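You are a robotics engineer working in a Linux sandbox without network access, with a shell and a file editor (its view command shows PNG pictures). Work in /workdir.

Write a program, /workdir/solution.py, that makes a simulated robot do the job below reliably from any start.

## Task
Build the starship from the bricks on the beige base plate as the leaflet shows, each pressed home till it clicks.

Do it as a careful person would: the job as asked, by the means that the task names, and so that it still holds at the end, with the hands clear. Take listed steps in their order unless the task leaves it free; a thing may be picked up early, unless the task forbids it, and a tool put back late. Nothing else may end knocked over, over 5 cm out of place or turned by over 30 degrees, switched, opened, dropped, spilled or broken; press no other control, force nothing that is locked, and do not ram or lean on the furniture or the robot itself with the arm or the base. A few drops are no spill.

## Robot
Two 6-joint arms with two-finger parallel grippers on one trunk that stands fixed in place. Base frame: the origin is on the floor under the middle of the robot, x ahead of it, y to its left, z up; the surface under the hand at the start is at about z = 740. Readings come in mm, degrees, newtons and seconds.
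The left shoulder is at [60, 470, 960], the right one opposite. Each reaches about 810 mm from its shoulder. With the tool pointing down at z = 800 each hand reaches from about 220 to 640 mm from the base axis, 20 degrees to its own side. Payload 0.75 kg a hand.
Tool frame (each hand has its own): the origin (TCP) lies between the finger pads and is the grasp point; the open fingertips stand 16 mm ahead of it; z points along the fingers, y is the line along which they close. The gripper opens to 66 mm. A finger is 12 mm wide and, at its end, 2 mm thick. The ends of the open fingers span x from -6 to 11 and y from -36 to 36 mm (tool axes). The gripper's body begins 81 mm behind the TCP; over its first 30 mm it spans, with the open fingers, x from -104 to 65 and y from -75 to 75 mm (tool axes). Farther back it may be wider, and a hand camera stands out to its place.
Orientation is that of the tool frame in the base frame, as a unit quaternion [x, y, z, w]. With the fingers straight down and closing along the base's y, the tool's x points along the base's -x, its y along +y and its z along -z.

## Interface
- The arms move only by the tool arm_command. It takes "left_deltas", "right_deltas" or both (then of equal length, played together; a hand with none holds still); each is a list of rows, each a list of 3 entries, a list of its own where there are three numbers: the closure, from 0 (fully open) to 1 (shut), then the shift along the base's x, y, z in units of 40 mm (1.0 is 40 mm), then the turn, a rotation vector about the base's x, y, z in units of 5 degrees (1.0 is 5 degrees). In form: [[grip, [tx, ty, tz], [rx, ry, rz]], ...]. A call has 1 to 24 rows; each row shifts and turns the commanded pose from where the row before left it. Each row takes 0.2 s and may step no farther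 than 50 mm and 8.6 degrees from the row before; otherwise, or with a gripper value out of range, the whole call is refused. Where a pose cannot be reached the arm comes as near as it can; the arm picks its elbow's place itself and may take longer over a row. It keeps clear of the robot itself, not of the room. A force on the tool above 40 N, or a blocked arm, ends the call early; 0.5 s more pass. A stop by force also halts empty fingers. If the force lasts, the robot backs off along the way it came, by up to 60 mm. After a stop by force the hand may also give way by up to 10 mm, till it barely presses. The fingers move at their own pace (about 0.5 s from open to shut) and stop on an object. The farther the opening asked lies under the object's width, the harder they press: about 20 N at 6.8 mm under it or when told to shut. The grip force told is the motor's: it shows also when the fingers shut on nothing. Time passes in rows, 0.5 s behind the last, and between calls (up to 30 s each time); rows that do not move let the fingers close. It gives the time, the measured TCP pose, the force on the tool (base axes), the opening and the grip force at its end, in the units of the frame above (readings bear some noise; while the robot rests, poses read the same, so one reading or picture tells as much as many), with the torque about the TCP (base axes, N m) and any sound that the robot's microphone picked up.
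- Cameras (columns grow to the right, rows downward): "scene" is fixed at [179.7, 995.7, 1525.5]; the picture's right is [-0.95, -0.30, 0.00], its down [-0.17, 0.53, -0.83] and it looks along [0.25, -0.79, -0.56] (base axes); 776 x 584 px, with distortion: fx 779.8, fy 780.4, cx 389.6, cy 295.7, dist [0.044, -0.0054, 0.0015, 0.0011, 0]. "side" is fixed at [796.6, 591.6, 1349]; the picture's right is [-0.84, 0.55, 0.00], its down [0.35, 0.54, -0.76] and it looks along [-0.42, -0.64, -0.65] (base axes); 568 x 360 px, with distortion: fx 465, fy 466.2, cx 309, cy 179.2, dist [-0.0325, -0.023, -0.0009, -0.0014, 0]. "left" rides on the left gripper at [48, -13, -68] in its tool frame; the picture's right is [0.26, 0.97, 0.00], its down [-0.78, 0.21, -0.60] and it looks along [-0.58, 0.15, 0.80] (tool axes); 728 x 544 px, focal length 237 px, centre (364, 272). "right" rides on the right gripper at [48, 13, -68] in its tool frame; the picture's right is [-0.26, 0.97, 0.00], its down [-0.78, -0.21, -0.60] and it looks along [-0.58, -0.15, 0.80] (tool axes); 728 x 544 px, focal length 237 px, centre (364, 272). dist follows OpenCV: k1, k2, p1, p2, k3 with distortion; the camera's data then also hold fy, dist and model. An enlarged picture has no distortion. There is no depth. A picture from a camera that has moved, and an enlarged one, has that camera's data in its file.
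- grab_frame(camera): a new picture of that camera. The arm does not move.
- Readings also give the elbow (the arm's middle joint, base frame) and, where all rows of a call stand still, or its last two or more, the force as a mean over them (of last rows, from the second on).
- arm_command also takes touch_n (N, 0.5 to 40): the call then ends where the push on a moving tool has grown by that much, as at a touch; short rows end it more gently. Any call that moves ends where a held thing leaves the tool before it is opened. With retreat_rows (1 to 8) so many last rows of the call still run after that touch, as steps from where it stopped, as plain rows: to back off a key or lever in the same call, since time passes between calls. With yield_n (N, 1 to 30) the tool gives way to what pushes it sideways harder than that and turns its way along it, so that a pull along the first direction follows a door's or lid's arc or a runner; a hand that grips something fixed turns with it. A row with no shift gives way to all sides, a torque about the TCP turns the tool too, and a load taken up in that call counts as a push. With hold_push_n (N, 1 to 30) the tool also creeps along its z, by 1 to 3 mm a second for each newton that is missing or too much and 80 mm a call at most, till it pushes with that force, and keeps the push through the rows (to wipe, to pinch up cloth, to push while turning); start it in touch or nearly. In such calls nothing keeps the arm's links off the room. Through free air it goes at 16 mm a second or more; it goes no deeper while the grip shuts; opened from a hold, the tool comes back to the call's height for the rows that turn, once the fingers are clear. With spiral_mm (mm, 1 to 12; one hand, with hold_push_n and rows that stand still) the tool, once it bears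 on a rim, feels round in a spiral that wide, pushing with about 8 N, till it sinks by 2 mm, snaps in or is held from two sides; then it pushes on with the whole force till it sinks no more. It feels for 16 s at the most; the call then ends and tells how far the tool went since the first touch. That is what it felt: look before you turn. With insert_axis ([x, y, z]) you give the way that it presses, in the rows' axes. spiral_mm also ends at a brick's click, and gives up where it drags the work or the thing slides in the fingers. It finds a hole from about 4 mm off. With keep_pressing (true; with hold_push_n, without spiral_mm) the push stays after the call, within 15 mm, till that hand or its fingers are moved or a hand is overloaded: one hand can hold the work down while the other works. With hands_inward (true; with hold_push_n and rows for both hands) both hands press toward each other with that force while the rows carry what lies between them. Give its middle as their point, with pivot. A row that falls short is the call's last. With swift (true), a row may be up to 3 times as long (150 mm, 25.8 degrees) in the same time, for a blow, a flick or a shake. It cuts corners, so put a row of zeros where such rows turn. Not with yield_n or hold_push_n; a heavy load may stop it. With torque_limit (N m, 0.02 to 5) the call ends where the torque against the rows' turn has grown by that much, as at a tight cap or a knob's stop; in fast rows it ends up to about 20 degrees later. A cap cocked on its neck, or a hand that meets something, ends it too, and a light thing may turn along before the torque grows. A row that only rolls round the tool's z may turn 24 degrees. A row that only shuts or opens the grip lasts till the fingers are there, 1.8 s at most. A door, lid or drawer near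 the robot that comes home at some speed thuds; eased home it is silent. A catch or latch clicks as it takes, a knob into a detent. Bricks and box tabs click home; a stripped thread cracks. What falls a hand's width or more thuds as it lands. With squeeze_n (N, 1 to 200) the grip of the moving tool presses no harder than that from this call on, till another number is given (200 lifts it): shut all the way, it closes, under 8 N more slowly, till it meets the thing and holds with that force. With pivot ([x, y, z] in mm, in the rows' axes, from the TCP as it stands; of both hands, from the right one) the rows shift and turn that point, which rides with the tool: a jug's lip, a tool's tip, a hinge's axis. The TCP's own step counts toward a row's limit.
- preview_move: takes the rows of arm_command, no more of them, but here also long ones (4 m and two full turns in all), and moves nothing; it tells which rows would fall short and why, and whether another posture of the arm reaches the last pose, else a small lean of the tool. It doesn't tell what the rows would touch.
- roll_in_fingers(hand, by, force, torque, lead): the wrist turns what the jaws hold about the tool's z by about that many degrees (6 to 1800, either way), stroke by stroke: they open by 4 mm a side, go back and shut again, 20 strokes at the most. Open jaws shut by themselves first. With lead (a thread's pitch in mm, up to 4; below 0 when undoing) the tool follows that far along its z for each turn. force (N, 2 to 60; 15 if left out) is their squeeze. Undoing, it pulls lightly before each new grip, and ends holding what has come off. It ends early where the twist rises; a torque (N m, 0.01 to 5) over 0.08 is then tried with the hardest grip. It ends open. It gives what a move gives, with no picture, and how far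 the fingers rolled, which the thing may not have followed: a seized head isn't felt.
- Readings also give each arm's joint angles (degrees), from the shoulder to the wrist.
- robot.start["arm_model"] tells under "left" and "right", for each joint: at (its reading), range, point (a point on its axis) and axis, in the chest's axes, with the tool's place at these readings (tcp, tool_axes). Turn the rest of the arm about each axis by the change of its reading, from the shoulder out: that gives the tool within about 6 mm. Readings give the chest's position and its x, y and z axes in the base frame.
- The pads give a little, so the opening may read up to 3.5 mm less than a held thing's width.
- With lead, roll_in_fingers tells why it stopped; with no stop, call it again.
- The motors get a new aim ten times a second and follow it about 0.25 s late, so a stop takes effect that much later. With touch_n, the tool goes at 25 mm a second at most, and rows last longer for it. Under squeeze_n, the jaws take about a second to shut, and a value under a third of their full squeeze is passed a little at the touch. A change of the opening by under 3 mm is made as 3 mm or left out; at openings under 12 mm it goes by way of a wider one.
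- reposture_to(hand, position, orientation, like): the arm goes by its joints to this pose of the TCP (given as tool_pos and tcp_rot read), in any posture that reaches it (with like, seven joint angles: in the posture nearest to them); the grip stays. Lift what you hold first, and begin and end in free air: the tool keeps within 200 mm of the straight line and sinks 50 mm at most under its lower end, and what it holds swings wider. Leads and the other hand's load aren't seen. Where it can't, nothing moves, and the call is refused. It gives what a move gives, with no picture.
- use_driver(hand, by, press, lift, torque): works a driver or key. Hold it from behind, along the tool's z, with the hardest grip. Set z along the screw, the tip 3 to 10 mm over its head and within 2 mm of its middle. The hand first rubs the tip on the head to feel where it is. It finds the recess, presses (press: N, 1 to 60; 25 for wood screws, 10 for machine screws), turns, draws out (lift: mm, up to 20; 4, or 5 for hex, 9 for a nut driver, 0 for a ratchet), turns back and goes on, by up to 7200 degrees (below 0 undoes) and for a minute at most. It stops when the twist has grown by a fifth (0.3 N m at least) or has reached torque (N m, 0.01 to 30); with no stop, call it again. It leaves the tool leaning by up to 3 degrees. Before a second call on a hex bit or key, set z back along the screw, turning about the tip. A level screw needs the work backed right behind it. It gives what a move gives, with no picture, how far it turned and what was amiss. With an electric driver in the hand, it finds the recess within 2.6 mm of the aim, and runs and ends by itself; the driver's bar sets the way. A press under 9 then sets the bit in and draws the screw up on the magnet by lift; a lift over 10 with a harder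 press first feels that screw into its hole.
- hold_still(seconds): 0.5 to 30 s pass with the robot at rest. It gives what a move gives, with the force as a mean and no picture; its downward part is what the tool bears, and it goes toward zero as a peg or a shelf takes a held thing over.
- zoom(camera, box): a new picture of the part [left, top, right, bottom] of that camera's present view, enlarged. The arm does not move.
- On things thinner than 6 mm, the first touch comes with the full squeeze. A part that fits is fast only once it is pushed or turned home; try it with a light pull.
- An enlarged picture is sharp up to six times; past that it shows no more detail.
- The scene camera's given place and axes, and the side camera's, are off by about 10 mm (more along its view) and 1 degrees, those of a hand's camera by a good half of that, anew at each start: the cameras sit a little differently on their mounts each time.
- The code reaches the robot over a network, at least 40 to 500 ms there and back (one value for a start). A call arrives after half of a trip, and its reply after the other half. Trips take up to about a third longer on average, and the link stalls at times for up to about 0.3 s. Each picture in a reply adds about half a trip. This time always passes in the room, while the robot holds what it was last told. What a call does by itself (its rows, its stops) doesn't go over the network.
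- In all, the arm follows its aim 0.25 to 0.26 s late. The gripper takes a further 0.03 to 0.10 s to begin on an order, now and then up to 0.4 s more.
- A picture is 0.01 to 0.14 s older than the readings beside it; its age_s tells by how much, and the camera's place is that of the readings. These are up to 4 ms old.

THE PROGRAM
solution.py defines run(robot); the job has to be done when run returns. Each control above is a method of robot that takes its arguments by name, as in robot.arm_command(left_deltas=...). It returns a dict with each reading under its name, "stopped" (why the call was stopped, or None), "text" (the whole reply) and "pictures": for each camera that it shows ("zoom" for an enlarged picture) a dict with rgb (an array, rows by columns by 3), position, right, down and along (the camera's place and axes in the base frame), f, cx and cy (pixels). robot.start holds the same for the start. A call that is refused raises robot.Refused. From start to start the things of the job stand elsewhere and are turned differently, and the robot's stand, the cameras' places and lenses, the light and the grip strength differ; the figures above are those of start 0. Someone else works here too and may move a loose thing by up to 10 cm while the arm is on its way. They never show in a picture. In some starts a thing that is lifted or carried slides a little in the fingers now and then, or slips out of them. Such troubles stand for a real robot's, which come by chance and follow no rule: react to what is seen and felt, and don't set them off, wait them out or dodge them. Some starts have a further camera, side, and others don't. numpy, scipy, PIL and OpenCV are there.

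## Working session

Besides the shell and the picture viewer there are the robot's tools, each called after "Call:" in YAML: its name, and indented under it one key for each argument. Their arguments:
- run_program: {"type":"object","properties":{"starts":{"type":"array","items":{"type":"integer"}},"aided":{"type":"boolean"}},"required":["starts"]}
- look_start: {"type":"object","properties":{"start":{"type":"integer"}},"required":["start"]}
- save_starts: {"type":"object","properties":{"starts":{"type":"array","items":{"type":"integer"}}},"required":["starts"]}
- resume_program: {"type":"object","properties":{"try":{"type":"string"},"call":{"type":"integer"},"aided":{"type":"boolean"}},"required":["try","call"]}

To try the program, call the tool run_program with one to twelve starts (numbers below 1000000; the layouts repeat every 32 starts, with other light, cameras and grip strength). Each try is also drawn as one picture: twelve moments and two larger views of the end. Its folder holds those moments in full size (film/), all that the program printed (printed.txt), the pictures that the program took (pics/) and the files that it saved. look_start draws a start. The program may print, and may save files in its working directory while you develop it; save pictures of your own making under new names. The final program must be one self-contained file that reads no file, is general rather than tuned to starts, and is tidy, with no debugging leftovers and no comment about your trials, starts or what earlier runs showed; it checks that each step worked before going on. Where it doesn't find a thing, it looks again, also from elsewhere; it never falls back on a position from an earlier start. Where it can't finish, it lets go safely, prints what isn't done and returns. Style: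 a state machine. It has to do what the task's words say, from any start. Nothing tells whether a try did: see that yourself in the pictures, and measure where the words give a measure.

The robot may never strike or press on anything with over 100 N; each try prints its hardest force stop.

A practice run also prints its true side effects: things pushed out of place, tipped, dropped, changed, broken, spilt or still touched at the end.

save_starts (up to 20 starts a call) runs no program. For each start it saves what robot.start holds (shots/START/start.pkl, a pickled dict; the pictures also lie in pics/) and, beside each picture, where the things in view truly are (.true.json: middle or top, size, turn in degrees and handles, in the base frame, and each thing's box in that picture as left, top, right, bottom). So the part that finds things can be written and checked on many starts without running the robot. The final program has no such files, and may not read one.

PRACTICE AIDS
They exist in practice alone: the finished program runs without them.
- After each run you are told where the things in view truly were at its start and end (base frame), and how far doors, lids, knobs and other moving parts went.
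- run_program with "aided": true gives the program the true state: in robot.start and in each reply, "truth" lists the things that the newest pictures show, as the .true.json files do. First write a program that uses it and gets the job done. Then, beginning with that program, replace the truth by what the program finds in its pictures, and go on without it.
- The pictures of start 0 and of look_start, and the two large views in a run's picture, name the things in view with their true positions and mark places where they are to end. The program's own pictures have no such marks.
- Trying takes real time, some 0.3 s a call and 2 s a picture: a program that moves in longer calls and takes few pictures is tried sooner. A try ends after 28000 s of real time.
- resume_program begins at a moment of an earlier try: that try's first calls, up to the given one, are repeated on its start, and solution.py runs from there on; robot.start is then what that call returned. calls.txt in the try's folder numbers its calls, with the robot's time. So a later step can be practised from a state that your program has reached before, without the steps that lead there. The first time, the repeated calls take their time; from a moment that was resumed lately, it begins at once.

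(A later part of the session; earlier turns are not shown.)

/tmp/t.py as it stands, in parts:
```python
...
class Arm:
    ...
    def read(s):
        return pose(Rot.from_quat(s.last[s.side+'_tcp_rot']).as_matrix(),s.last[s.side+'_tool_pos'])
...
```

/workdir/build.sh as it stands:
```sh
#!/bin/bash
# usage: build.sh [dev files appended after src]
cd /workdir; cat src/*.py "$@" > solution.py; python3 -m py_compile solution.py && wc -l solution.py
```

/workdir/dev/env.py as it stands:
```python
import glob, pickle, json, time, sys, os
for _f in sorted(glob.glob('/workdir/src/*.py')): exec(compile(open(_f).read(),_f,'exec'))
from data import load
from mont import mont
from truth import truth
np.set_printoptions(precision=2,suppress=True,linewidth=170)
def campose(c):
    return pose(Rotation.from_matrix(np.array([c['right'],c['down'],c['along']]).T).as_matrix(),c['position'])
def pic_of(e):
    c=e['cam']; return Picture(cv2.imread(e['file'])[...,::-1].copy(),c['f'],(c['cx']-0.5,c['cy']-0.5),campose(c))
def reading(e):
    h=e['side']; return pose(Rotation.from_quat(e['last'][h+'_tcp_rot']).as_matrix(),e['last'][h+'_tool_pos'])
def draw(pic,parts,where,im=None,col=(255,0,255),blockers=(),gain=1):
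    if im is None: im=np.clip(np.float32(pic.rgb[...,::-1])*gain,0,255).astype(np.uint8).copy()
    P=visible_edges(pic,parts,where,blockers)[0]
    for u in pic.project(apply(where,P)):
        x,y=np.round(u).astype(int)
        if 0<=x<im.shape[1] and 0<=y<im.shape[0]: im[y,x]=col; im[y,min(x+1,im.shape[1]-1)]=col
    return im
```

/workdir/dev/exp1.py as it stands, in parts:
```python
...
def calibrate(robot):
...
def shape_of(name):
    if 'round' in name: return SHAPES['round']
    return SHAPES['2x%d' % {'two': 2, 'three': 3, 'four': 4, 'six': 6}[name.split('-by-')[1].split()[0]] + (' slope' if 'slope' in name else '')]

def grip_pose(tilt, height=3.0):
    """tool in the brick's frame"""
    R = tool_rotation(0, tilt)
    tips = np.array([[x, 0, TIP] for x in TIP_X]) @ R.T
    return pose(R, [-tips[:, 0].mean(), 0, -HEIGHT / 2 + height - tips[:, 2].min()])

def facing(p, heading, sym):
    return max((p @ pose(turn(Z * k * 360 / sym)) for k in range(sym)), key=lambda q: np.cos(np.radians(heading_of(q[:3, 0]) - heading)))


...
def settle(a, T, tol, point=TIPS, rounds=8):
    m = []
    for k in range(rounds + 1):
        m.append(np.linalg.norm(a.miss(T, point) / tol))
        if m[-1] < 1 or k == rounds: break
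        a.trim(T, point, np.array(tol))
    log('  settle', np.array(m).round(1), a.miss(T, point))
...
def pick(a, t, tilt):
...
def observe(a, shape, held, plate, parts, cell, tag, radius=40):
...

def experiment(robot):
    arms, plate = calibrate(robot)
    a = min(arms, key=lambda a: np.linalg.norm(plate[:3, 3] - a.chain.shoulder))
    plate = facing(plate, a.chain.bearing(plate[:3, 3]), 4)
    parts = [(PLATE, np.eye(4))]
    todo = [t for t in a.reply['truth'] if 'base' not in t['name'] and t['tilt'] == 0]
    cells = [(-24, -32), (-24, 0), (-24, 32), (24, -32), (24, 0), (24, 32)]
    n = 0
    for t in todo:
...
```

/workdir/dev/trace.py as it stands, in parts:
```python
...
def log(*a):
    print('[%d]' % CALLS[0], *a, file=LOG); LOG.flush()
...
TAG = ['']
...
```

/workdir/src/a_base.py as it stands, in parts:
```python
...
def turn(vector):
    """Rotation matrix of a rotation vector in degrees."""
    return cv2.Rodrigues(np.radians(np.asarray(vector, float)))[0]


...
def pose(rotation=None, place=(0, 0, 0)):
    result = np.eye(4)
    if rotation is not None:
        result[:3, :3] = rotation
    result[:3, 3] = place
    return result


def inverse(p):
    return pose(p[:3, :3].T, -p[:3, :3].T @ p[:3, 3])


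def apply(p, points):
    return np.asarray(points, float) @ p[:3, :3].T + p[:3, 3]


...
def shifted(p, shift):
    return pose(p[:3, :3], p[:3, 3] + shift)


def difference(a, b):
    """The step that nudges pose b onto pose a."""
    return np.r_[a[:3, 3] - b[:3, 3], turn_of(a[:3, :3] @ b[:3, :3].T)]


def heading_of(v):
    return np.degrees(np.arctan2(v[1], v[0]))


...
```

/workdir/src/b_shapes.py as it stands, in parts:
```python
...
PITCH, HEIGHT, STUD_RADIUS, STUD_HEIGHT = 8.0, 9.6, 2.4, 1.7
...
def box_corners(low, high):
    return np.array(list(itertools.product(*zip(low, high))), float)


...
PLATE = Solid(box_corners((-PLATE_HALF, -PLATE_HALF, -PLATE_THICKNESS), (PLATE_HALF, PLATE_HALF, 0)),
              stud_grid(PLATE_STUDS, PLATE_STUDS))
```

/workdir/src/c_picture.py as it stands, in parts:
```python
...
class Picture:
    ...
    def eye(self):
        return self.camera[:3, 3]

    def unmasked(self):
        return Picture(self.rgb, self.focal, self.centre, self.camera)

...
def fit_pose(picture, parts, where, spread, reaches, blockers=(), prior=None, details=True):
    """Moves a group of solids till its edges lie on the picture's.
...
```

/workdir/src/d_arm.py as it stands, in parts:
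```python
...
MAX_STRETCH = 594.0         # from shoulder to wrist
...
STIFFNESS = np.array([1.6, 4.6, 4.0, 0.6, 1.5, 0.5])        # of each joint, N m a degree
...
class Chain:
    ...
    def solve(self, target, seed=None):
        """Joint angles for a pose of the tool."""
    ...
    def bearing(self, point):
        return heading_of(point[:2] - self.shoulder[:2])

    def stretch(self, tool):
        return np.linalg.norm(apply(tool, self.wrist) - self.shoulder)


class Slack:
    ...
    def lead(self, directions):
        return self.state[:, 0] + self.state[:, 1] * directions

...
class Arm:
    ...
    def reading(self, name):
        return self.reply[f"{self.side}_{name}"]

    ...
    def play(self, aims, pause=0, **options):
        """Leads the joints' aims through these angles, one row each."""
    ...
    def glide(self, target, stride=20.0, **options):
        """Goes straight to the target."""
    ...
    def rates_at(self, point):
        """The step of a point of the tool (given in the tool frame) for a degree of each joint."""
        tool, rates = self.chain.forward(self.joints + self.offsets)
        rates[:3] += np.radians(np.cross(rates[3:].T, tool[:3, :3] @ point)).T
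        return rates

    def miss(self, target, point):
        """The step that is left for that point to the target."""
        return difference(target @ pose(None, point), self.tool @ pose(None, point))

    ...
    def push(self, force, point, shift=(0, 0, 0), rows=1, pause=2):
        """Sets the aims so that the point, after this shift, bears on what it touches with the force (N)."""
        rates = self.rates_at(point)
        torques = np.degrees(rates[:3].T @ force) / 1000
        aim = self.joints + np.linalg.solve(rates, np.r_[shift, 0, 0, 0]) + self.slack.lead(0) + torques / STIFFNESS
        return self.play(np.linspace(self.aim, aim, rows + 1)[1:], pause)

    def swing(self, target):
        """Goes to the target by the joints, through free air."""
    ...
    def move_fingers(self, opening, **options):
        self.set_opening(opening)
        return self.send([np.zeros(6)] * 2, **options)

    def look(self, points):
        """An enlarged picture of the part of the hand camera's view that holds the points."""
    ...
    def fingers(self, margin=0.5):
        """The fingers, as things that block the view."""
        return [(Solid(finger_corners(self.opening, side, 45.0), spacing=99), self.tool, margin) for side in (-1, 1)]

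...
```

```bash
cd /workdir; python3 - <<'E'
s=open('dev/exp1.py').read()
i=s.index('def experiment(robot):')
open('dev/common1.py','w').write(s[:i])
E
cat > dev/exp3.py <<'E'

def slide(a, force, point, shifts, pause=2):
    rates = a.rates_at(point)
    torques = np.degrees(rates[:3].T @ force) / 1000
    path = np.array([a.joints + np.linalg.solve(rates, np.r_[s, np.zeros(6 - len(s))]) for s in shifts])
    d = np.tanh(np.diff([a.joints, *path], axis=0) / 0.03)
    return a.play(path + a.slack.lead(d) + torques / STIFFNESS, pause)

def watch(a, shape, held, plate, parts, cell, tag, ref):
    TAG[0] = 'place'
    p = a.look(np.vstack([apply(plate @ cell, box_corners([-40, -40, -5], [25, 40, -5])), apply(a.tool @ held, shape.corners * 1.2)]))
    h = fit_pose(p.unmasked(), [(shape, np.eye(4))], a.tool @ held, [3] * 3 + [4] * 3, [2, 1.2, .8, .5, .4, .3], a.fingers())
    new = inverse(a.tool) @ h.pose; block = [(shape, h.pose, 1.0)]
    f = max((fit_pose(p, parts, shifted(plate, d), [5] * 3 + [3] * 3, [2, 1.2, .8, .5, .4], block) for d in ([0, 0, 0], [2.5, 0, 0], [-2.5, 0, 0], [0, 2.5, 0], [0, -2.5, 0])), key=lambda f: f.score)
    p.meta.update(shape=shape.form + str(shape.length), fit=h.pose, plate=f.pose)
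    rel = inverse(f.pose) @ h.pose
    log('  %-8s %.2f %.2f' % (tag, h.share, f.share), 'slip %.1f' % np.linalg.norm(difference(new, held)[:3]), 'plate', (inverse(plate) @ f.pose)[:2, 3], 'ref', apply(rel, ref) - apply(cell, ref), 'rot', difference(rel, cell)[3:], 'F', plate[:3, :3].T @ a.reading('force'))
    return new, f.pose

def experiment(robot):
    arms, plate = calibrate(robot)
    a = min(arms, key=lambda a: np.linalg.norm(plate[:3, 3] - a.chain.shoulder))
    plate = facing(plate, a.chain.bearing(plate[:3, 3]), 4)
    log('plate heading rel', heading_of(plate[:3, 0]) - a.chain.bearing(plate[:3, 3]))
    parts = [(PLATE, np.eye(4))]
    todo = [t for t in a.reply['truth'] if 'two-by-four' in t['name'] and t['tilt'] == 0]
    todo.sort(key=lambda t: 'dark' in t['name'])
    for t in todo:
        shape = shape_of(t['name']); spot = np.array(t['centre'], float)
        cell = pose(None, (0, 0, HEIGHT / 2))
        b = facing(pose(turn(Z * t['yaw']), spot), a.chain.bearing(spot), 2)
        tilts = [k for k in range(0, 30, 5) if max(a.chain.stretch(w @ grip_pose(k)) for w in (b, plate @ cell)) < MAX_STRETCH - 15]
        if not tilts or spot[0] > 580: continue
        log('==== tilt', tilts[0]); got = pick(a, t, tilts[0])
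        if got is None: a.glide(shifted(a.tool, [0, 0, 60])); continue
        break
    shape, held = got
    if held[0, 0] > 0: cell = cell @ pose(turn(Z * 180))
    into = cell[:3, :3].T
    def goal(off, rot=(0, 0, 0), ref=(0, 0, -HEIGHT / 2)):
        R = turn(rot) @ cell[:3, :3]
        return plate @ pose(R, apply(cell, ref) + off - R @ ref) @ inverse(held)
    a.swing(goal([0, 0, 90])); a.glide(goal([0, 0, 35]))
    held, plate = observe(a, shape, held, plate, parts, cell, 'high', 65)
    mid = np.array([0, 0, -HEIGHT / 2])
    corner = into @ np.array([-15.9, -7.9, -HEIGHT / 2])
    trials = [('level4', mid, (0, 0, 0), (-2, 2), 4, [(3, 0), (-3, 0), (0, 3), (0, -3)]),
              ('level8', mid, (0, 0, 0), (-2, 2), 8, [(3, 0), (-3, 0), (0, 3), (0, -3)]),
              ('corner4', corner, (6, -4, 0), (-0.9, -0.9), 4, [(2, 2), (2, 2), (-2, -2), (-2, -2)]),
              ('corner4b', corner, (6, -4, 0), (-0.9, -0.9), 3, [(2, 2), (2, 2)]),
              ('corner10', corner, (10, -10, 0), (-0.9, -0.9), 4, [(2, 2), (2, 2), (-2, -2), (-2, -2)]),
              ('corner10b', corner, (10, -10, 0), (-0.9, -0.9), 3, [(2, 2), (2, 2)])]
    for name, ref, rot, off, N, moves in trials:
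        log('--', name)
        a.glide(goal([*off, 8], rot, ref), stride=10, learn=False)
        held, plate = watch(a, shape, held, plate, parts, cell, 'low', ref)
        point = apply(held, ref)
        settle(a, goal([*off, 3.5], rot, ref), [.8, .8, 1.2, 2, 2, 1.2], point, 5)
        down = a.miss(goal([*off, 1.0], rot, ref), point)[:3]
        slide(a, [0, 0, -N], point, [down / 2, down])
        held, plate = watch(a, shape, held, plate, parts, cell, 'touch', ref)
        for m in moves:
            v = plate[:3, :3] @ np.r_[m, 0]
            slide(a, [0, 0, -N], point, [v * k / 4 for k in range(1, 5)])
            held, plate = watch(a, shape, held, plate, parts, cell, str(m), ref)
        a.push([0, 0, 0], point); a.glide(shifted(a.tool, [0, 0, 8]), learn=False)
    a.move_fingers(26); a.glide(shifted(a.tool, [0, 0, 40]), learn=False)
E
./build.sh dev/trace.py dev/common1.py dev/exp3.py
```

```text
1078 solution.py
```

Call:
run_program:
  starts: [0,6,7]
  aided: true

```text
start 0: the program ran to its end; ended at 194 s after 158 calls; force stops 0; side effects: none; picture: runs/012_start0/film.png
truly, at the start (base frame, mm): beige base plate middle [450.0, 104.0, 751.0], turned 63.0 degrees; dark grey two-by-four brick middle [354.0, -260.0, 755.0], turned -74.0 degrees; dark grey two-by-four brick middle [499.0, -225.0, 755.0], turned 4.0 degrees; white two-by-three sloped brick middle [582.0, -1.0, 755.0], turned -33.0 degrees; white two-by-four brick middle [325.0, 52.0, 751.0], turned 133.0 degrees; white two-by-four brick middle [303.0, -51.0, 746.0], turned 133.0 degrees; red two-by-two sloped brick middle [432.0, 213.0, 755.0], turned 6.0 degrees; red two-by-two sloped brick middle [335.0, -333.0, 746.0], turned 66.0 degrees;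 grey two-by-six brick middle [548.0, -109.0, 755.0], turned -44.0 degrees; grey two-by-six brick middle [483.0, 220.0, 755.0], turned 87.0 degrees; black two-by-two brick middle [427.0, 271.0, 755.0], turned -90.0 degrees; white two-by-three brick middle [283.0, -154.0, 746.0], turned 157.0 degrees; white two-by-two sloped brick middle [472.0, -32.0, 755.0], turned 172.0 degrees; black round brick middle [468.0, -151.0, 755.0], turned 102.0 degrees; black round brick middle [458.0, 268.0, 755.0], turned 19.0 degrees; red two-by-four brick middle [304.0, 151.0, 746.0], turned -113.0 degrees
truly, at the end (base frame, mm): beige base plate middle [437.0, 113.0, 751.0], turned 63.0 degrees; dark grey two-by-four brick middle [354.0, -263.0, 754.0], turned -73.0 degrees; dark grey two-by-four brick middle [499.0, -225.0, 755.0], turned 4.0 degrees; white two-by-three sloped brick middle [582.0, -1.0, 755.0], turned -33.0 degrees; white two-by-four brick middle [325.0, 52.0, 751.0], turned 133.0 degrees; white two-by-four brick middle [437.0, 113.0, 760.0], turned 148.0 degrees; red two-by-two sloped brick middle [432.0, 213.0, 755.0], turned 6.0 degrees; red two-by-two sloped brick middle [335.0, -333.0, 746.0], turned 66.0 degrees; grey two-by-six brick middle [548.0, -109.0, 755.0], turned -44.0 degrees; grey two-by-six brick middle [483.0, 220.0, 755.0], turned 87.0 degrees; black two-by-two brick middle [427.0, 271.0, 755.0], turned -90.0 degrees; white two-by-three brick middle [283.0, -154.0, 746.0], turned 157.0 degrees; white two-by-two sloped brick middle [472.0, -32.0, 755.0], turned 172.0 degrees; black round brick middle [468.0, -151.0, 755.0], turned 102.0 degrees; black round brick middle [458.0, 268.0, 755.0], turned 18.0 degrees; red two-by-four brick middle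 [304.0, 151.0, 746.0], turned -113.0 degrees

start 6: the program ran to its end; ended at 168 s after 154 calls; force stops 0; side effects: none; picture: runs/012_start6/film.png
truly, at the start (base frame, mm): beige base plate middle [462.0, -41.0, 751.0], turned -88.0 degrees; dark grey two-by-four brick middle [351.0, 30.0, 755.0], turned 168.0 degrees; dark grey two-by-four brick middle [304.0, -25.0, 746.0], turned 137.0 degrees; white two-by-three sloped brick middle [282.0, -96.0, 746.0], turned -95.0 degrees; white two-by-four brick middle [429.0, -128.0, 755.0], turned 148.0 degrees; white two-by-four brick middle [577.0, -314.0, 755.0], turned 68.0 degrees; red two-by-two sloped brick middle [429.0, 124.0, 755.0], turned -92.0 degrees; red two-by-two sloped brick middle [569.0, -98.0, 755.0], turned 144.0 degrees; grey two-by-six brick middle [500.0, -217.0, 755.0], turned 46.0 degrees; grey two-by-six brick middle [488.0, 145.0, 755.0], turned 2.0 degrees; black two-by-two brick middle [427.0, 171.0, 755.0], turned -90.0 degrees; white two-by-three brick middle [425.0, -338.0, 755.0], turned -131.0 degrees; white two-by-two sloped brick middle [297.0, 237.0, 746.0], turned -52.0 degrees; black round brick middle [446.0, -421.0, 746.0], turned 35.0 degrees; black round brick middle [480.0, 188.0, 755.0], turned 95.0 degrees; red two-by-four brick middle [515.0, 318.0, 746.0], turned -69.0 degrees
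truly, at the end (base frame, mm): beige base plate middle [445.0, -58.0, 751.0], turned -88.0 degrees; dark grey two-by-four brick middle [351.0, 30.0, 755.0], turned 168.0 degrees; dark grey two-by-four brick middle [304.0, -25.0, 746.0], turned 137.0 degrees; white two-by-three sloped brick middle [282.0, -96.0, 746.0], turned -95.0 degrees; white two-by-four brick middle [452.0, -41.0, 759.0], turned -173.0 degrees; white two-by-four brick middle [577.0, -314.0, 755.0], turned 68.0 degrees; red two-by-two sloped brick middle [429.0, 124.0, 755.0], turned -92.0 degrees; red two-by-two sloped brick middle [569.0, -98.0, 755.0], turned 144.0 degrees; grey two-by-six brick middle [500.0, -217.0, 755.0], turned 46.0 degrees; grey two-by-six brick middle [488.0, 145.0, 755.0], turned 2.0 degrees; black two-by-two brick middle [427.0, 172.0, 755.0], turned -90.0 degrees; white two-by-three brick middle [425.0, -338.0, 755.0], turned -131.0 degrees; white two-by-two sloped brick middle [297.0, 237.0, 746.0], turned -52.0 degrees; black round brick middle [446.0, -421.0, 746.0], turned 35.0 degrees; black round brick middle [481.0, 188.0, 755.0], turned 95.0 degrees; red two-by-four brick middle [515.0, 318.0, 746.0], turned -69.0 degrees

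start 7: the program ran to its end; ended at 191 s after 154 calls; force stops 0; side effects: none; picture: runs/012_start7/film.png
truly, at the start (base frame, mm): beige base plate middle [462.0, -40.0, 751.0], turned -88.0 degrees; dark grey two-by-four brick middle [293.0, 98.0, 746.0], turned -68.0 degrees; dark grey two-by-four brick middle [482.0, 48.0, 755.0], turned -172.0 degrees; white two-by-three sloped brick middle [523.0, -229.0, 755.0], turned -148.0 degrees; white two-by-four brick middle [586.0, -395.0, 746.0], turned 37.0 degrees; white two-by-four brick middle [350.0, -77.0, 755.0], turned -169.0 degrees; red two-by-two sloped brick middle [449.0, 121.0, 755.0], turned 10.0 degrees; red two-by-two sloped brick middle [377.0, -21.0, 755.0], turned -19.0 degrees; grey two-by-six brick middle [516.0, -426.0, 746.0], turned -175.0 degrees; grey two-by-six brick middle [483.0, 120.0, 755.0], turned 87.0 degrees; black two-by-two brick middle [415.0, 162.0, 755.0], turned -124.0 degrees; white two-by-three brick middle [346.0, -133.0, 755.0], turned 18.0 degrees; white two-by-two sloped brick middle [487.0, 356.0, 746.0], turned 112.0 degrees; black round brick middle [460.0, -281.0, 755.0], turned 156.0 degrees; black round brick middle [480.0, 188.0, 755.0], turned 95.0 degrees; red two-by-four brick middle [422.0, 352.0, 746.0], turned 6.0 degrees
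truly, at the end (base frame, mm): beige base plate middle [482.0, -21.0, 751.0], turned -88.0 degrees; dark grey two-by-four brick middle [293.0, 98.0, 746.0], turned -68.0 degrees; dark grey two-by-four brick middle [482.0, 48.0, 755.0], turned -172.0 degrees; white two-by-three sloped brick middle [523.0, -229.0, 755.0], turned -148.0 degrees; white two-by-four brick middle [586.0, -395.0, 746.0], turned 37.0 degrees; white two-by-four brick middle [482.0, -21.0, 759.0], turned -180.0 degrees; red two-by-two sloped brick middle [449.0, 121.0, 755.0], turned 10.0 degrees; red two-by-two sloped brick middle [377.0, -21.0, 755.0], turned -19.0 degrees; grey two-by-six brick middle [516.0, -426.0, 746.0], turned -175.0 degrees; grey two-by-six brick middle [483.0, 120.0, 755.0], turned 87.0 degrees; black two-by-two brick middle [415.0, 162.0, 755.0], turned -124.0 degrees; white two-by-three brick middle [346.0, -133.0, 755.0], turned 18.0 degrees; white two-by-two sloped brick middle [487.0, 356.0, 746.0], turned 112.0 degrees; black round brick middle [460.0, -281.0, 755.0], turned 156.0 degrees; black round brick middle [481.0, 189.0, 755.0], turned 95.0 degrees; red two-by-four brick middle [422.0, 352.0, 746.0], turned 6.0 degrees
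```

```bash
cd /workdir; for d in runs/012_*; do echo == $d; grep -v "view\|spot\|finger\|settle\| low " $d/log.txt | cut -c1-170 | sed 's/  */ /g' ; done
```

```text
== runs/012_start0
[44] plate [454.76 99.08 752.2 ] 62.9826321403522 [450.0, 104.0, 751.0] 63.0
[44] plate heading rel 16.19186686704987
[44] ==== tilt 0
[47] brick white two-by-four brick share 0.91 0.96 [ 3.05 -4.98 -0.69] tilt 0.4 t 0.2
[51] gripped F [0.0, -0.3, 0.6] M [-0.04, 0.08, 0.01] w 14.8 19.7 t 66.4
[55] high 0.79 0.83 slip [0.3 0.23 0.43] plate [-0.15 0.15 -0.21 -0.06] off [-0.81 -0.17 37.43 -0.36 0.18 -0.07] F [2.1, -0.4, 1.1]
[55] -- level4
[63] touch 0.79 0.84 slip 0.1 plate [ 0.06 -0.17] ref [-2.08 2.18 1.66] rot [-0.02 0.21 -0. ] F [-8.27 2.51 10.89]
[65] (3, 0) 0.81 0.84 slip 0.0 plate [ 1.27 -0.28] ref [-2.07 2.17 1.64] rot [ 0. 0.2 -0.04] F [-9.02 2.47 9.69]
[67] (-3, 0) 0.82 0.83 slip 0.0 plate [-1.93 0.55] ref [-2.05 2.21 1.69] rot [-0.12 -0.16 0.04] F [ 7.54 -3.33 1.31]
[69] (0, 3) 0.80 0.83 slip 0.0 plate [-0.26 0.1 ] ref [-2.08 2.17 1.7 ] rot [-0.23 -0.15 -0.11] F [ 7.53 -2.44 1.41]
[71] (0, -3) 0.82 0.84 slip 0.1 plate [0.04 0.14] ref [-2.08 2.16 1.63] rot [-0.02 0.21 0.03] F [-7.28 3.01 9.7 ]
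[73] -- level8
[82] touch 0.81 0.84 slip 0.0 plate [0.07 0.04] ref [-2.39 1.71 1.63] rot [-0.11 0.19 0.07] F [ 3.79 -0.19 10.1 ]
[84] (3, 0) 0.80 0.83 slip 0.0 plate [ 0.22 -0.02] ref [-2.39 1.71 1.61] rot [-0.05 0.24 0.09] F [-8.45 2.65 14.99]
[86] (-3, 0) 0.82 0.83 slip 0.0 plate [-2.46 0.54] ref [-2.39 1.72 1.67] rot [-0.21 -0.07 0.09] F [ 8.91 -1.4 4.41]
[88] (0, 3) 0.81 0.84 slip 0.0 plate [-1.35 0.72] ref [-2.45 1.7 1.68] rot [-0.01 0.06 -0.02] F [ 7.89 -2.93 4.1 ]
[90] (0, -3) 0.83 0.83 slip 0.0 plate [-0.97 0.18] ref [-2.46 1.69 1.61] rot [-0.18 0.27 -0.14] F [-5.54 2.22 10.4 ]
[92] -- corner4
[101] touch 0.80 0.82 slip 0.2 plate [-0.03 -0.06] ref [-1.14 -1.55 0.06] rot [ 6.73 -4.62 0.28] F [ 0.63 -0.58 7.5 ]
[103] (2, 2) 0.80 0.82 slip 0.0 plate [-0.09 -0.05] ref [-1.16 -1.52 0.09] rot [ 6.46 -4.53 0.03] F [-4.48 1.07 5.8 ]
[105] (2, 2) 0.79 0.82 slip 0.1 plate [0.08 0.29] ref [-1.21 -1.5 0.16] rot [ 6.58 -4.25 -0.21] F [-7.22 1.8 8.5 ]
[107] (-2, -2) 0.80 0.83 slip 0.0 plate [-1.74 0.05] ref [-1.17 -1.49 0.12] rot [ 6.67 -4.13 -0.09] F [ 8.52 -2.16 -0. ]
[109] (-2, -2) 0.80 0.83 slip 0.0 plate [-2.71 0.3 ] ref [-1.19 -1.51 0.19] rot [ 6.41 -4.01 -0.14] F [ 8.21 -2.65 -0.4 ]
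[111] -- corner4b
[119] touch 0.78 0.83 slip 0.1 plate [0.18 0.22] ref [-2.38 -0.77 0.76] rot [ 6.33 -3.13 0.01] F [-2.79 1.26 8.3 ]
[121] (2, 2) 0.79 0.82 slip 0.1 plate [-0.05 -0.16] ref [-2.35 -0.76 0.72] rot [ 5.93 -2.48 -0.34] F [-6.37 1.67 5.6 ]
[123] (2, 2) 0.79 0.82 slip 0.0 plate [0.1 0.1] ref [-2.35 -0.74 0.68] rot [ 6.13 -1.95 -0.61] F [-5.97 1.76 5.2 ]
[125] -- corner10
[131] touch 0.80 0.83 slip 0.1 plate [0.02 0.38] ref [-2.73 -0.93 0.62] rot [10.12 -7.94 -0.03] F [-2.34 1.04 6.7 ]
[133] (2, 2) 0.80 0.84 slip 0.0 plate [-0.27 -0.13] ref [-2.73 -0.96 0.63] rot [10.12 -7.42 -0.08] F [-7.18 2.15 6.5 ]
[135] (2, 2) 0.80 0.83 slip 0.1 plate [0.05 0.11] ref [-2.6 -1.03 0.6 ] rot [10.37 -6.87 -0.09] F [-6.19 1.53 8.1 ]
[137] (-2, -2) 0.81 0.84 slip 0.0 plate [-1.7 -0.09] ref [-2.45 -1.13 0.53] rot [10.54 -6.67 0.37] F [ 7.71 -1.65 -0.21]
[139] (-2, -2) 0.79 0.84 slip 0.0 plate [-1.16 -0.09] ref [-2.81 -1.74 0.52] rot [10.46 -6.58 0.27] F [ 4.53 -1.15 -0.9 ]
[141] -- corner10b
[150] touch 0.79 0.85 slip 0.2 plate [ 0.06 -0.6 ] ref [-1.3 -1.45 -0.42] rot [11.45 -8.77 0.28] F [0.22 0.45 3.2 ]
[152] (2, 2) 0.81 0.83 slip 0.1 plate [-0.02 0.14] ref [-1.27 -1.4 -0.49] rot [11.39 -8.62 0.18] F [-3.88 2.49 6.91]
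[154] (2, 2) 0.80 0.84 slip 0.0 plate [ 1.47 -0.32] ref [-1.26 -1.42 -0.43] rot [11.09 -8.52 -0.01] F [-6.85 1.06 7.7 ]
== runs/012_start6
[44] plate [468.21 -43.12 752.2 ] 1.6898614906520208 [462.0, -41.0, 751.0] 2.0
[44] plate heading rel -44.604118680324255
[44] ==== tilt 10
[47] brick white two-by-four brick share 0.87 0.87 [ 6.48 -3.43 -2.13] tilt 0.6 t 0.1
[50] gripped F [-0.6, -1.6, 2.2] M [-0.04, 0.14, -0.07] w 14.4 32.6 t 58.3
[54] high 0.82 0.82 slip [1.07 0.3 0.07] plate [-0.01 -0.52 -0.85 -0. ] off [-1.75 0.6 35.36 -0.1 0.75 -0.2 ] F [1.0, 1.1, 1.1]
[54] -- level4
[62] touch 0.82 0.82 slip 0.1 plate [0.87 0.52] ref [-2.92 1.47 1.62] rot [-0.05 0.34 0.06] F [ 0.8 2.51 13.39]
[64] (3, 0) 0.81 0.82 slip 0.0 plate [0.36 0.18] ref [-2.92 1.47 1.7 ] rot [-0.05 0.61 0.09] F [-5.32 -4.62 9.82]
[66] (-3, 0) 0.82 0.82 slip 0.0 plate [-2.02 -1.34] ref [-2.92 1.48 1.69] rot [0.15 0.49 0.12] F [7.62 7.18 0.76]
[68] (0, 3) 0.81 0.82 slip 0.0 plate [0.3 0.53] ref [-2.85 1.55 1.67] rot [ 0.34 0.49 -0.04] F [-5.61 -7.72 8.04]
[70] (0, -3) 0.82 0.82 slip 0.0 plate [-1.51 -1.28] ref [-2.91 1.48 1.7 ] rot [0.47 0.39 0.23] F [6.74 8.01 0.96]
[72] -- level8
[77] touch 0.80 0.82 slip 0.1 plate [ 0.04 -0.14] ref [-2.05 2.28 1.67] rot [ 0.33 0.33 -0.53] F [ 1.36 1.3 13.89]
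[79] (3, 0) 0.80 0.83 slip 0.0 plate [0.2 0.19] ref [-2.04 2.27 1.6 ] rot [-0.08 0.33 -0.46] F [-7.87 -6.84 14.63]
[81] (-3, 0) 0.79 0.83 slip 0.0 plate [-2.26 -1.99] ref [-2.07 2.24 1.64] rot [-0.06 0.45 -0.4 ] F [7.02 7.41 3.57]
[83] (0, 3) 0.81 0.83 slip 0.1 plate [ 0.12 -0. ] ref [-2.04 2.2 1.58] rot [-0.17 0.3 -0.42] F [-5.68 -7.21 12.83]
[85] (0, -3) 0.81 0.56 slip 0.0 plate [-2.26 -2.66] ref [-2.2 2.13 0.79] rot [-1.23 -0.56 0.01] F [5.5 6.96 3.17]
[87] -- corner4
[96] touch 0.79 0.82 slip 0.0 plate [-0.35 -0.35] ref [-2.34 -1.7 1.16] rot [ 6.52 -1.88 -0.28] F [-6.04 -5.8 9.93]
[98] (2, 2) 0.80 0.82 slip 0.0 plate [0.69 0.46] ref [-1.68 -1.6 0.87] rot [ 6.23 -1.36 -0.33] F [-3.83 -5.18 8.02]
[100] (2, 2) 0.78 0.82 slip 0.0 plate [0.99 1. ] ref [-1.65 -1.56 0.87] rot [ 6.33 -1.39 -0.21] F [-5.05 -6.14 9.73]
[102] (-2, -2) 0.81 0.17 slip 0.0 plate [-0.93 0.84] ref [-4.17 -5.62 0.95] rot [ 6.7 -1.21 -0.23] F [6.59 6.82 0.47]
[104] (-2, -2) 0.79 0.79 slip 0.0 plate [2.53 1.54] ref [-9.64 -9.58 0.83] rot [ 6.65 -1.31 -0.14] F [5.37 5.65 0.49]
[106] -- corner4b
[115] touch 0.79 0.75 slip 0.3 plate [-0.46 0.1 ] ref [-0.88 -1.56 -0.01] rot [ 7.12 -4.62 0.35] F [-4.71 -4.45 7.32]
[117] (2, 2) 0.82 0.76 slip 0.0 plate [1.02 0.95] ref [-0.88 -1.56 0.05] rot [ 6.8 -4.49 0.36] F [-6.14 -5.21 8.02]
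[119] (2, 2) 0.79 0.75 slip 0.0 plate [1.19 0.96] ref [-0.86 -1.52 0.07] rot [ 6.71 -4.48 0.27] F [-5.15 -5.64 8.02]
[121] -- corner10
[127] touch 0.80 0.74 slip 0.1 plate [-0.39 0.08] ref [-1.24 -1.52 -0.43] rot [ 9.72 -8.57 0.4 ] F [ 0.23 0.52 10.4 ]
[129] (2, 2) 0.81 0.74 slip 0.1 plate [1.02 0.52] ref [-1.12 -1.48 -0.53] rot [ 9.88 -8.57 0.5 ] F [-5.66 -5.61 9.72]
[131] (2, 2) 0.81 0.75 slip 0.0 plate [0.22 0.22] ref [-1.12 -1.45 -0.5 ] rot [ 9.66 -8.53 0.49] F [-5.36 -5.82 10.42]
[133] (-2, -2) 0.82 0.38 slip 0.0 plate [-3.23 -3.23] ref [-1.13 -1.45 -2.18] rot [ 9.63 -8.21 0.54] F [ 4.77 5.86 -0.22]
[135] (-2, -2) 0.81 0.17 slip 0.0 plate [-0.19 1.05] ref [-3.65 -5.5 -0.42] rot [ 9.08 -7.99 0.12] F [ 5.29 6.04 -0.42]
[137] -- corner10b
[146] touch 0.83 0.68 slip 0.1 plate [-0.44 -0.37] ref [-1.93 -1.9 0.41] rot [11.05 -9.2 0.31] F [-3.61 -3.07 5.21]
[148] (2, 2) 0.82 0.69 slip 0.0 plate [-0.5 -0.29] ref [-1.24 -1.51 -0.41] rot [10.84 -8.66 0.44] F [-5.68 -5.5 8.02]
[150] (2, 2) 0.81 0.71 slip 0.1 plate [1.1 0.78] ref [-1.14 -1.48 -0.52] rot [10.83 -8.63 0.62] F [-5.2 -6.21 8.32]
== runs/012_start7
[44] plate [464.73 -43.82 752.2 ] 1.7761383169359277 [462.0, -40.0, 751.0] 2.0
[44] plate heading rel -44.7354703951314
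[44] ==== tilt 5
[47] brick white two-by-four brick share 0.84 0.95 [ 1.28 -3.18 -1.94] tilt 0.6 t 0.3
[50] gripped F [-0.3, -0.3, 4.9] M [-0.12, 0.18, 0.01] w 14.8 21.3 t 65.5
[54] high 0.71 0.74 slip [ 1.01 -0.41 -0.2 ] plate [-1.08 -0.75 -1.15 0.04] off [ 0.44 -1.11 36.74 0.56 0.91 -0.1 ] F [-0.3, 1.9, 1.9]
[54] -- level4
[63] touch 0.75 0.76 slip 0.0 plate [0.84 0.3 ] ref [-1.95 2.4 1.81] rot [0.17 0.6 0.09] F [-6.55 -7.29 10.4 ]
[65] (3, 0) 0.76 0.15 slip 0.0 plate [-0.56 2.89] ref [1.19 2.33 0.72] rot [-1.13 0.98 -0.02] F [-6.89 -8.57 9.4 ]
[67] (-3, 0) 0.71 0.74 slip 0.1 plate [ 3.19 -0.02] ref [-1.9 2.42 1.89] rot [0.14 0.5 0.03] F [7.77 7.07 2.24]
[69] (0, 3) 0.74 0.16 slip 0.0 plate [-0.82 2.62] ref [0.93 2.71 0.56] rot [-1.61 1.4 -0.63] F [-6.16 -7.9 9.3 ]
[71] (0, -3) 0.73 0.75 slip 0.1 plate [3.35 0.4 ] ref [-2.28 2.48 1.94] rot [ 0.24 0.55 -0.11] F [6.78 7.72 3.5 ]
[73] -- level8
[82] touch 0.74 0.75 slip 0.3 plate [1.32 1.35] ref [-2.53 0.48 1.8 ] rot [ 0.05 0.61 -0.33] F [-2.3 -2.42 17.2 ]
[84] (3, 0) 0.75 0.74 slip 0.1 plate [1.27 1.48] ref [-2.55 0.48 1.84] rot [ 0.1 0.61 -0.32] F [-6.42 -5.87 17.1 ]
[86] (-3, 0) 0.75 0.74 slip 0.1 plate [-0.44 -0.18] ref [-2.55 0.47 1.82] rot [ 0.29 0.66 -0.35] F [7.23 6.96 6.51]
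[88] (0, 3) 0.73 0.73 slip 0.2 plate [1.25 1.29] ref [-2.57 0.45 1.88] rot [-0.13 0.68 -0.38] F [-6.61 -8.16 15.3 ]
[90] (0, -3) 0.75 0.74 slip 0.1 plate [-0.4 -0.58] ref [-2.56 0.5 1.87] rot [ 0.14 0.62 -0.29] F [7.45 7.86 6.91]
[92] -- corner4
[98] touch 0.72 0.73 slip 0.5 plate [0.21 0.13] ref [-1.13 -1.07 1.41] rot [ 4.63 -0.58 0.4 ] F [ 1.43 0.76 13.9 ]
[100] (2, 2) 0.74 0.74 slip 0.0 plate [2.06 2.06] ref [-1.09 -1.02 1.37] rot [ 4.81 -0.54 0.36] F [-5.74 -7.21 10.5 ]
[102] (2, 2) 0.73 0.74 slip 0.0 plate [1.59 1.53] ref [-1.06 -0.97 1.41] rot [ 4.7 -0.4 0.33] F [-6.19 -5.59 10.1 ]
[104] (-2, -2) 0.73 0.74 slip 0.1 plate [-1.02 -0.96] ref [-1. -0.96 1.32] rot [ 4.9 -0.57 0.46] F [5.51 6.43 4. ]
[106] (-2, -2) 0.72 0.73 slip 0.0 plate [-1.49 -1.03] ref [-1.05 -0.98 1.34] rot [ 5.02 -0.62 0.43] F [5.94 7.21 2.8 ]
[108] -- corner4b
[117] touch 0.70 0.73 slip 0.3 plate [ 0.3 -0.2] ref [-0.36 -0.35 0.1 ] rot [ 6.29 -6.29 0.05] F [2.79 2.71 7.5 ]
[119] (2, 2) 0.68 0.73 slip 0.1 plate [2.21 1.99] ref [-0.3 -0.33 0.03] rot [ 6.33 -6.29 0.14] F [-6.61 -6.91 8.3 ]
[121] (2, 2) 0.67 0.71 slip 0.0 plate [1.7 2.03] ref [-0.28 -0.3 0.06] rot [ 6.22 -6.28 0.04] F [-6.17 -5.72 8. ]
[123] -- corner10
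[132] touch 0.71 0.74 slip 0.1 plate [-0.01 -1.08] ref [-1.17 0.03 -0.39] rot [10.08 -9.4 -0.57] F [-0.72 -0.98 9.5 ]
[134] (2, 2) 0.71 0.44 slip 0.0 plate [2.38 1.68] ref [-1.53 0.63 -0.03] rot [ 9.26 -9.42 -1. ] F [-4.64 -6.33 9.6 ]
[136] (2, 2) 0.70 0.73 slip 0.1 plate [1.74 2.22] ref [-1.13 0.09 -0.35] rot [ 9.84 -9.44 -0.65] F [-4.75 -5.4 9.46]
[138] (-2, -2) 0.70 0.74 slip 0.0 plate [-0.71 -0.75] ref [-1.1 0.1 -0.37] rot [10.12 -9.49 -0.74] F [5.43 5.89 1.5 ]
[140] (-2, -2) 0.70 0.74 slip 0.1 plate [-0.95 -1.26] ref [-1.2 0.05 -0.28] rot [10. -9.45 -0.74] F [5.72 5.58 2.2 ]
[142] -- corner10b
[146] touch 0.71 0.73 slip 0.1 plate [ 0.88 -0.88] ref [-1.39 -0.05 -0.35] rot [ 9.94 -9.57 0.04] F [-1.84 -1.14 10.7 ]
[148] (2, 2) 0.69 0.18 slip 0.1 plate [0.21 1.82] ref [ 1.13 0.7 -0.25] rot [ 8.63 -9.61 0.2 ] F [-5.1 -5.42 9.5 ]
[150] (2, 2) 0.72 0.16 slip 0.1 plate [0.42 0. ] ref [2.6 3.25 0.97] rot [ 6.36 -8.26 -0.81] F [-4.14 -5.52 8.37]
```

```bash
cd /workdir; cat dev/exp2.py; cat dev/id2.py; ls runs/009_start0 runs/010_start0; head -c 3000 runs/010_start0/log.txt
```

```text
def run(robot):
    a = Arm(robot, 'right'); D = []
    def rec(tag): D.append((tag, a.aim.copy(), a.joints.copy(), np.r_[a.reading('force'), a.reading('ft_torque')], a.reply['time'], a.reply.get('right_mean force')))
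    a.slack.learn = lambda *x: None
    a.swing(pose(tool_rotation(45, 10), [460, -60, 850])); rec('swing')
    c0 = a.aim.copy(); w = np.array([.5, 1.5, 1, 1, 1, 1]); E = np.eye(6)
    for k in range(10): a.play([c0 + w * (1 if k % 2 == 0 else -1)], pause=1); rec('AB')
    for k in range(6): a.play([a.aim]); rec('zero')
    for k in range(8): a.play([a.aim + 0.002 * w]); rec('tiny')
    for j in (5, 1, 0, 4):
        for k in range(8): a.play([a.aim + 0.25 * E[j] * w]); rec('j%d' % j)
    for k in range(6): c = a.aim.copy(); a.play([c + w * (i + 1) / 20 for i in range(20)]); rec('slow')
    for k in range(6): a.last = None; a.note(robot.hold_still(seconds=1)); rec('still')
    a.set_opening(0); T = pose(tool_rotation(0, 0), [590, -560, 830]); a.swing(T); a.glide(shifted(T, [0, 0, -45])); rec('above')
    a.glide(shifted(a.tool, [0, 0, -50]), stride=3, pause=0, touch_n=6); rec('touch')
    for k in range(2): a.play([a.aim], pause=2); rec('rest')
    for j, d, n in ((1, .4, 4), (2, .4, 3), (1, .4, 3), (2, .4, 3), (4, .4, 2), (4, -.4, 4), (4, .4, 2), (3, .7, 3), (3, -.7, 3), (0, .3, 3), (0, -.3, 3)):
        for k in range(n):
            ok = a.play([a.aim + d * E[j]], pause=3); rec('p%d' % j if ok else 'stop')
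            if not ok: break
        if not ok: break
    a.send([[0, 0, 30, 0, 0, 0]] * 3)
    pickle.dump(D, open('ident.pkl', 'wb'))
from env import *
rotv=lambda v:turn(np.degrees(v)); logr=lambda R:np.radians(turn_of(R)); Rot=Rotation
exec(open('kin0.py').read())
for s in (6,7,13):
    c=Chain(pickle.load(open(f'../shots/{s}/start.pkl','rb')),'right')
    A=[];B=[]
    for i,(tag,cmd,l) in enumerate(pickle.load(open(f'../runs/007_start{s}/ident.pkl','rb'))):
        qr=np.array(l['right_joint angles'])[c.USED]; M=pose(Rot.from_quat(l['right_tcp_rot']).as_matrix(),l['right_tool_pos'])
        T,J=c.fk(qr,True); W=np.diag(1/np.array([.04]*3+[.05]*3))
        q=qr+np.linalg.solve(J.T@W@W@J+np.eye(6)/.04**2,J.T@W@W@difference(M,T))
        qc=c.solve(cmd,q)[0]
        Jr=J.copy(); Jr[:3]*=180/np.pi/1000
        tau=Jr.T@np.r_[l['right_force'],l['right_ft_torque']]
        A.append(qc-q);B.append(tau)
        if tag=='repo': q0=qc
        if s==6 and 0<i<37: print(tag,l['time'],'%.1f'%(qc-q0)[1],'c-q',qc-q,'tau',tau)
        elif tag in('big','wait') and i%4==1: print(s,tag,qc-q)
    A=np.array(A)[1:];B=np.array(B)[1:]
    print(s,'k Nm/deg',np.array([np.polyfit(A[:,j],B[:,j],1) for j in range(6)]).T.round(3))
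runs/009_start0:
calls.txt
film
film.png
ident.pkl
log.txt
pics
printed.txt
solution.py

runs/010_start0:
calls.txt
film
film.png
ident.pkl
log.txt
pics
printed.txt
solution.py
[72]    reply {'stopped': "stopped in row 12 (right hand): the force on the tool changed by as much as was asked; the commanded pose now lies on the row's line, as far along as the tool got", 'stopped in row 12 (right hand)': "the force on the tool changed by as much as was asked; the commanded pose now lies on the row's line, as far along as the tool got"}
```

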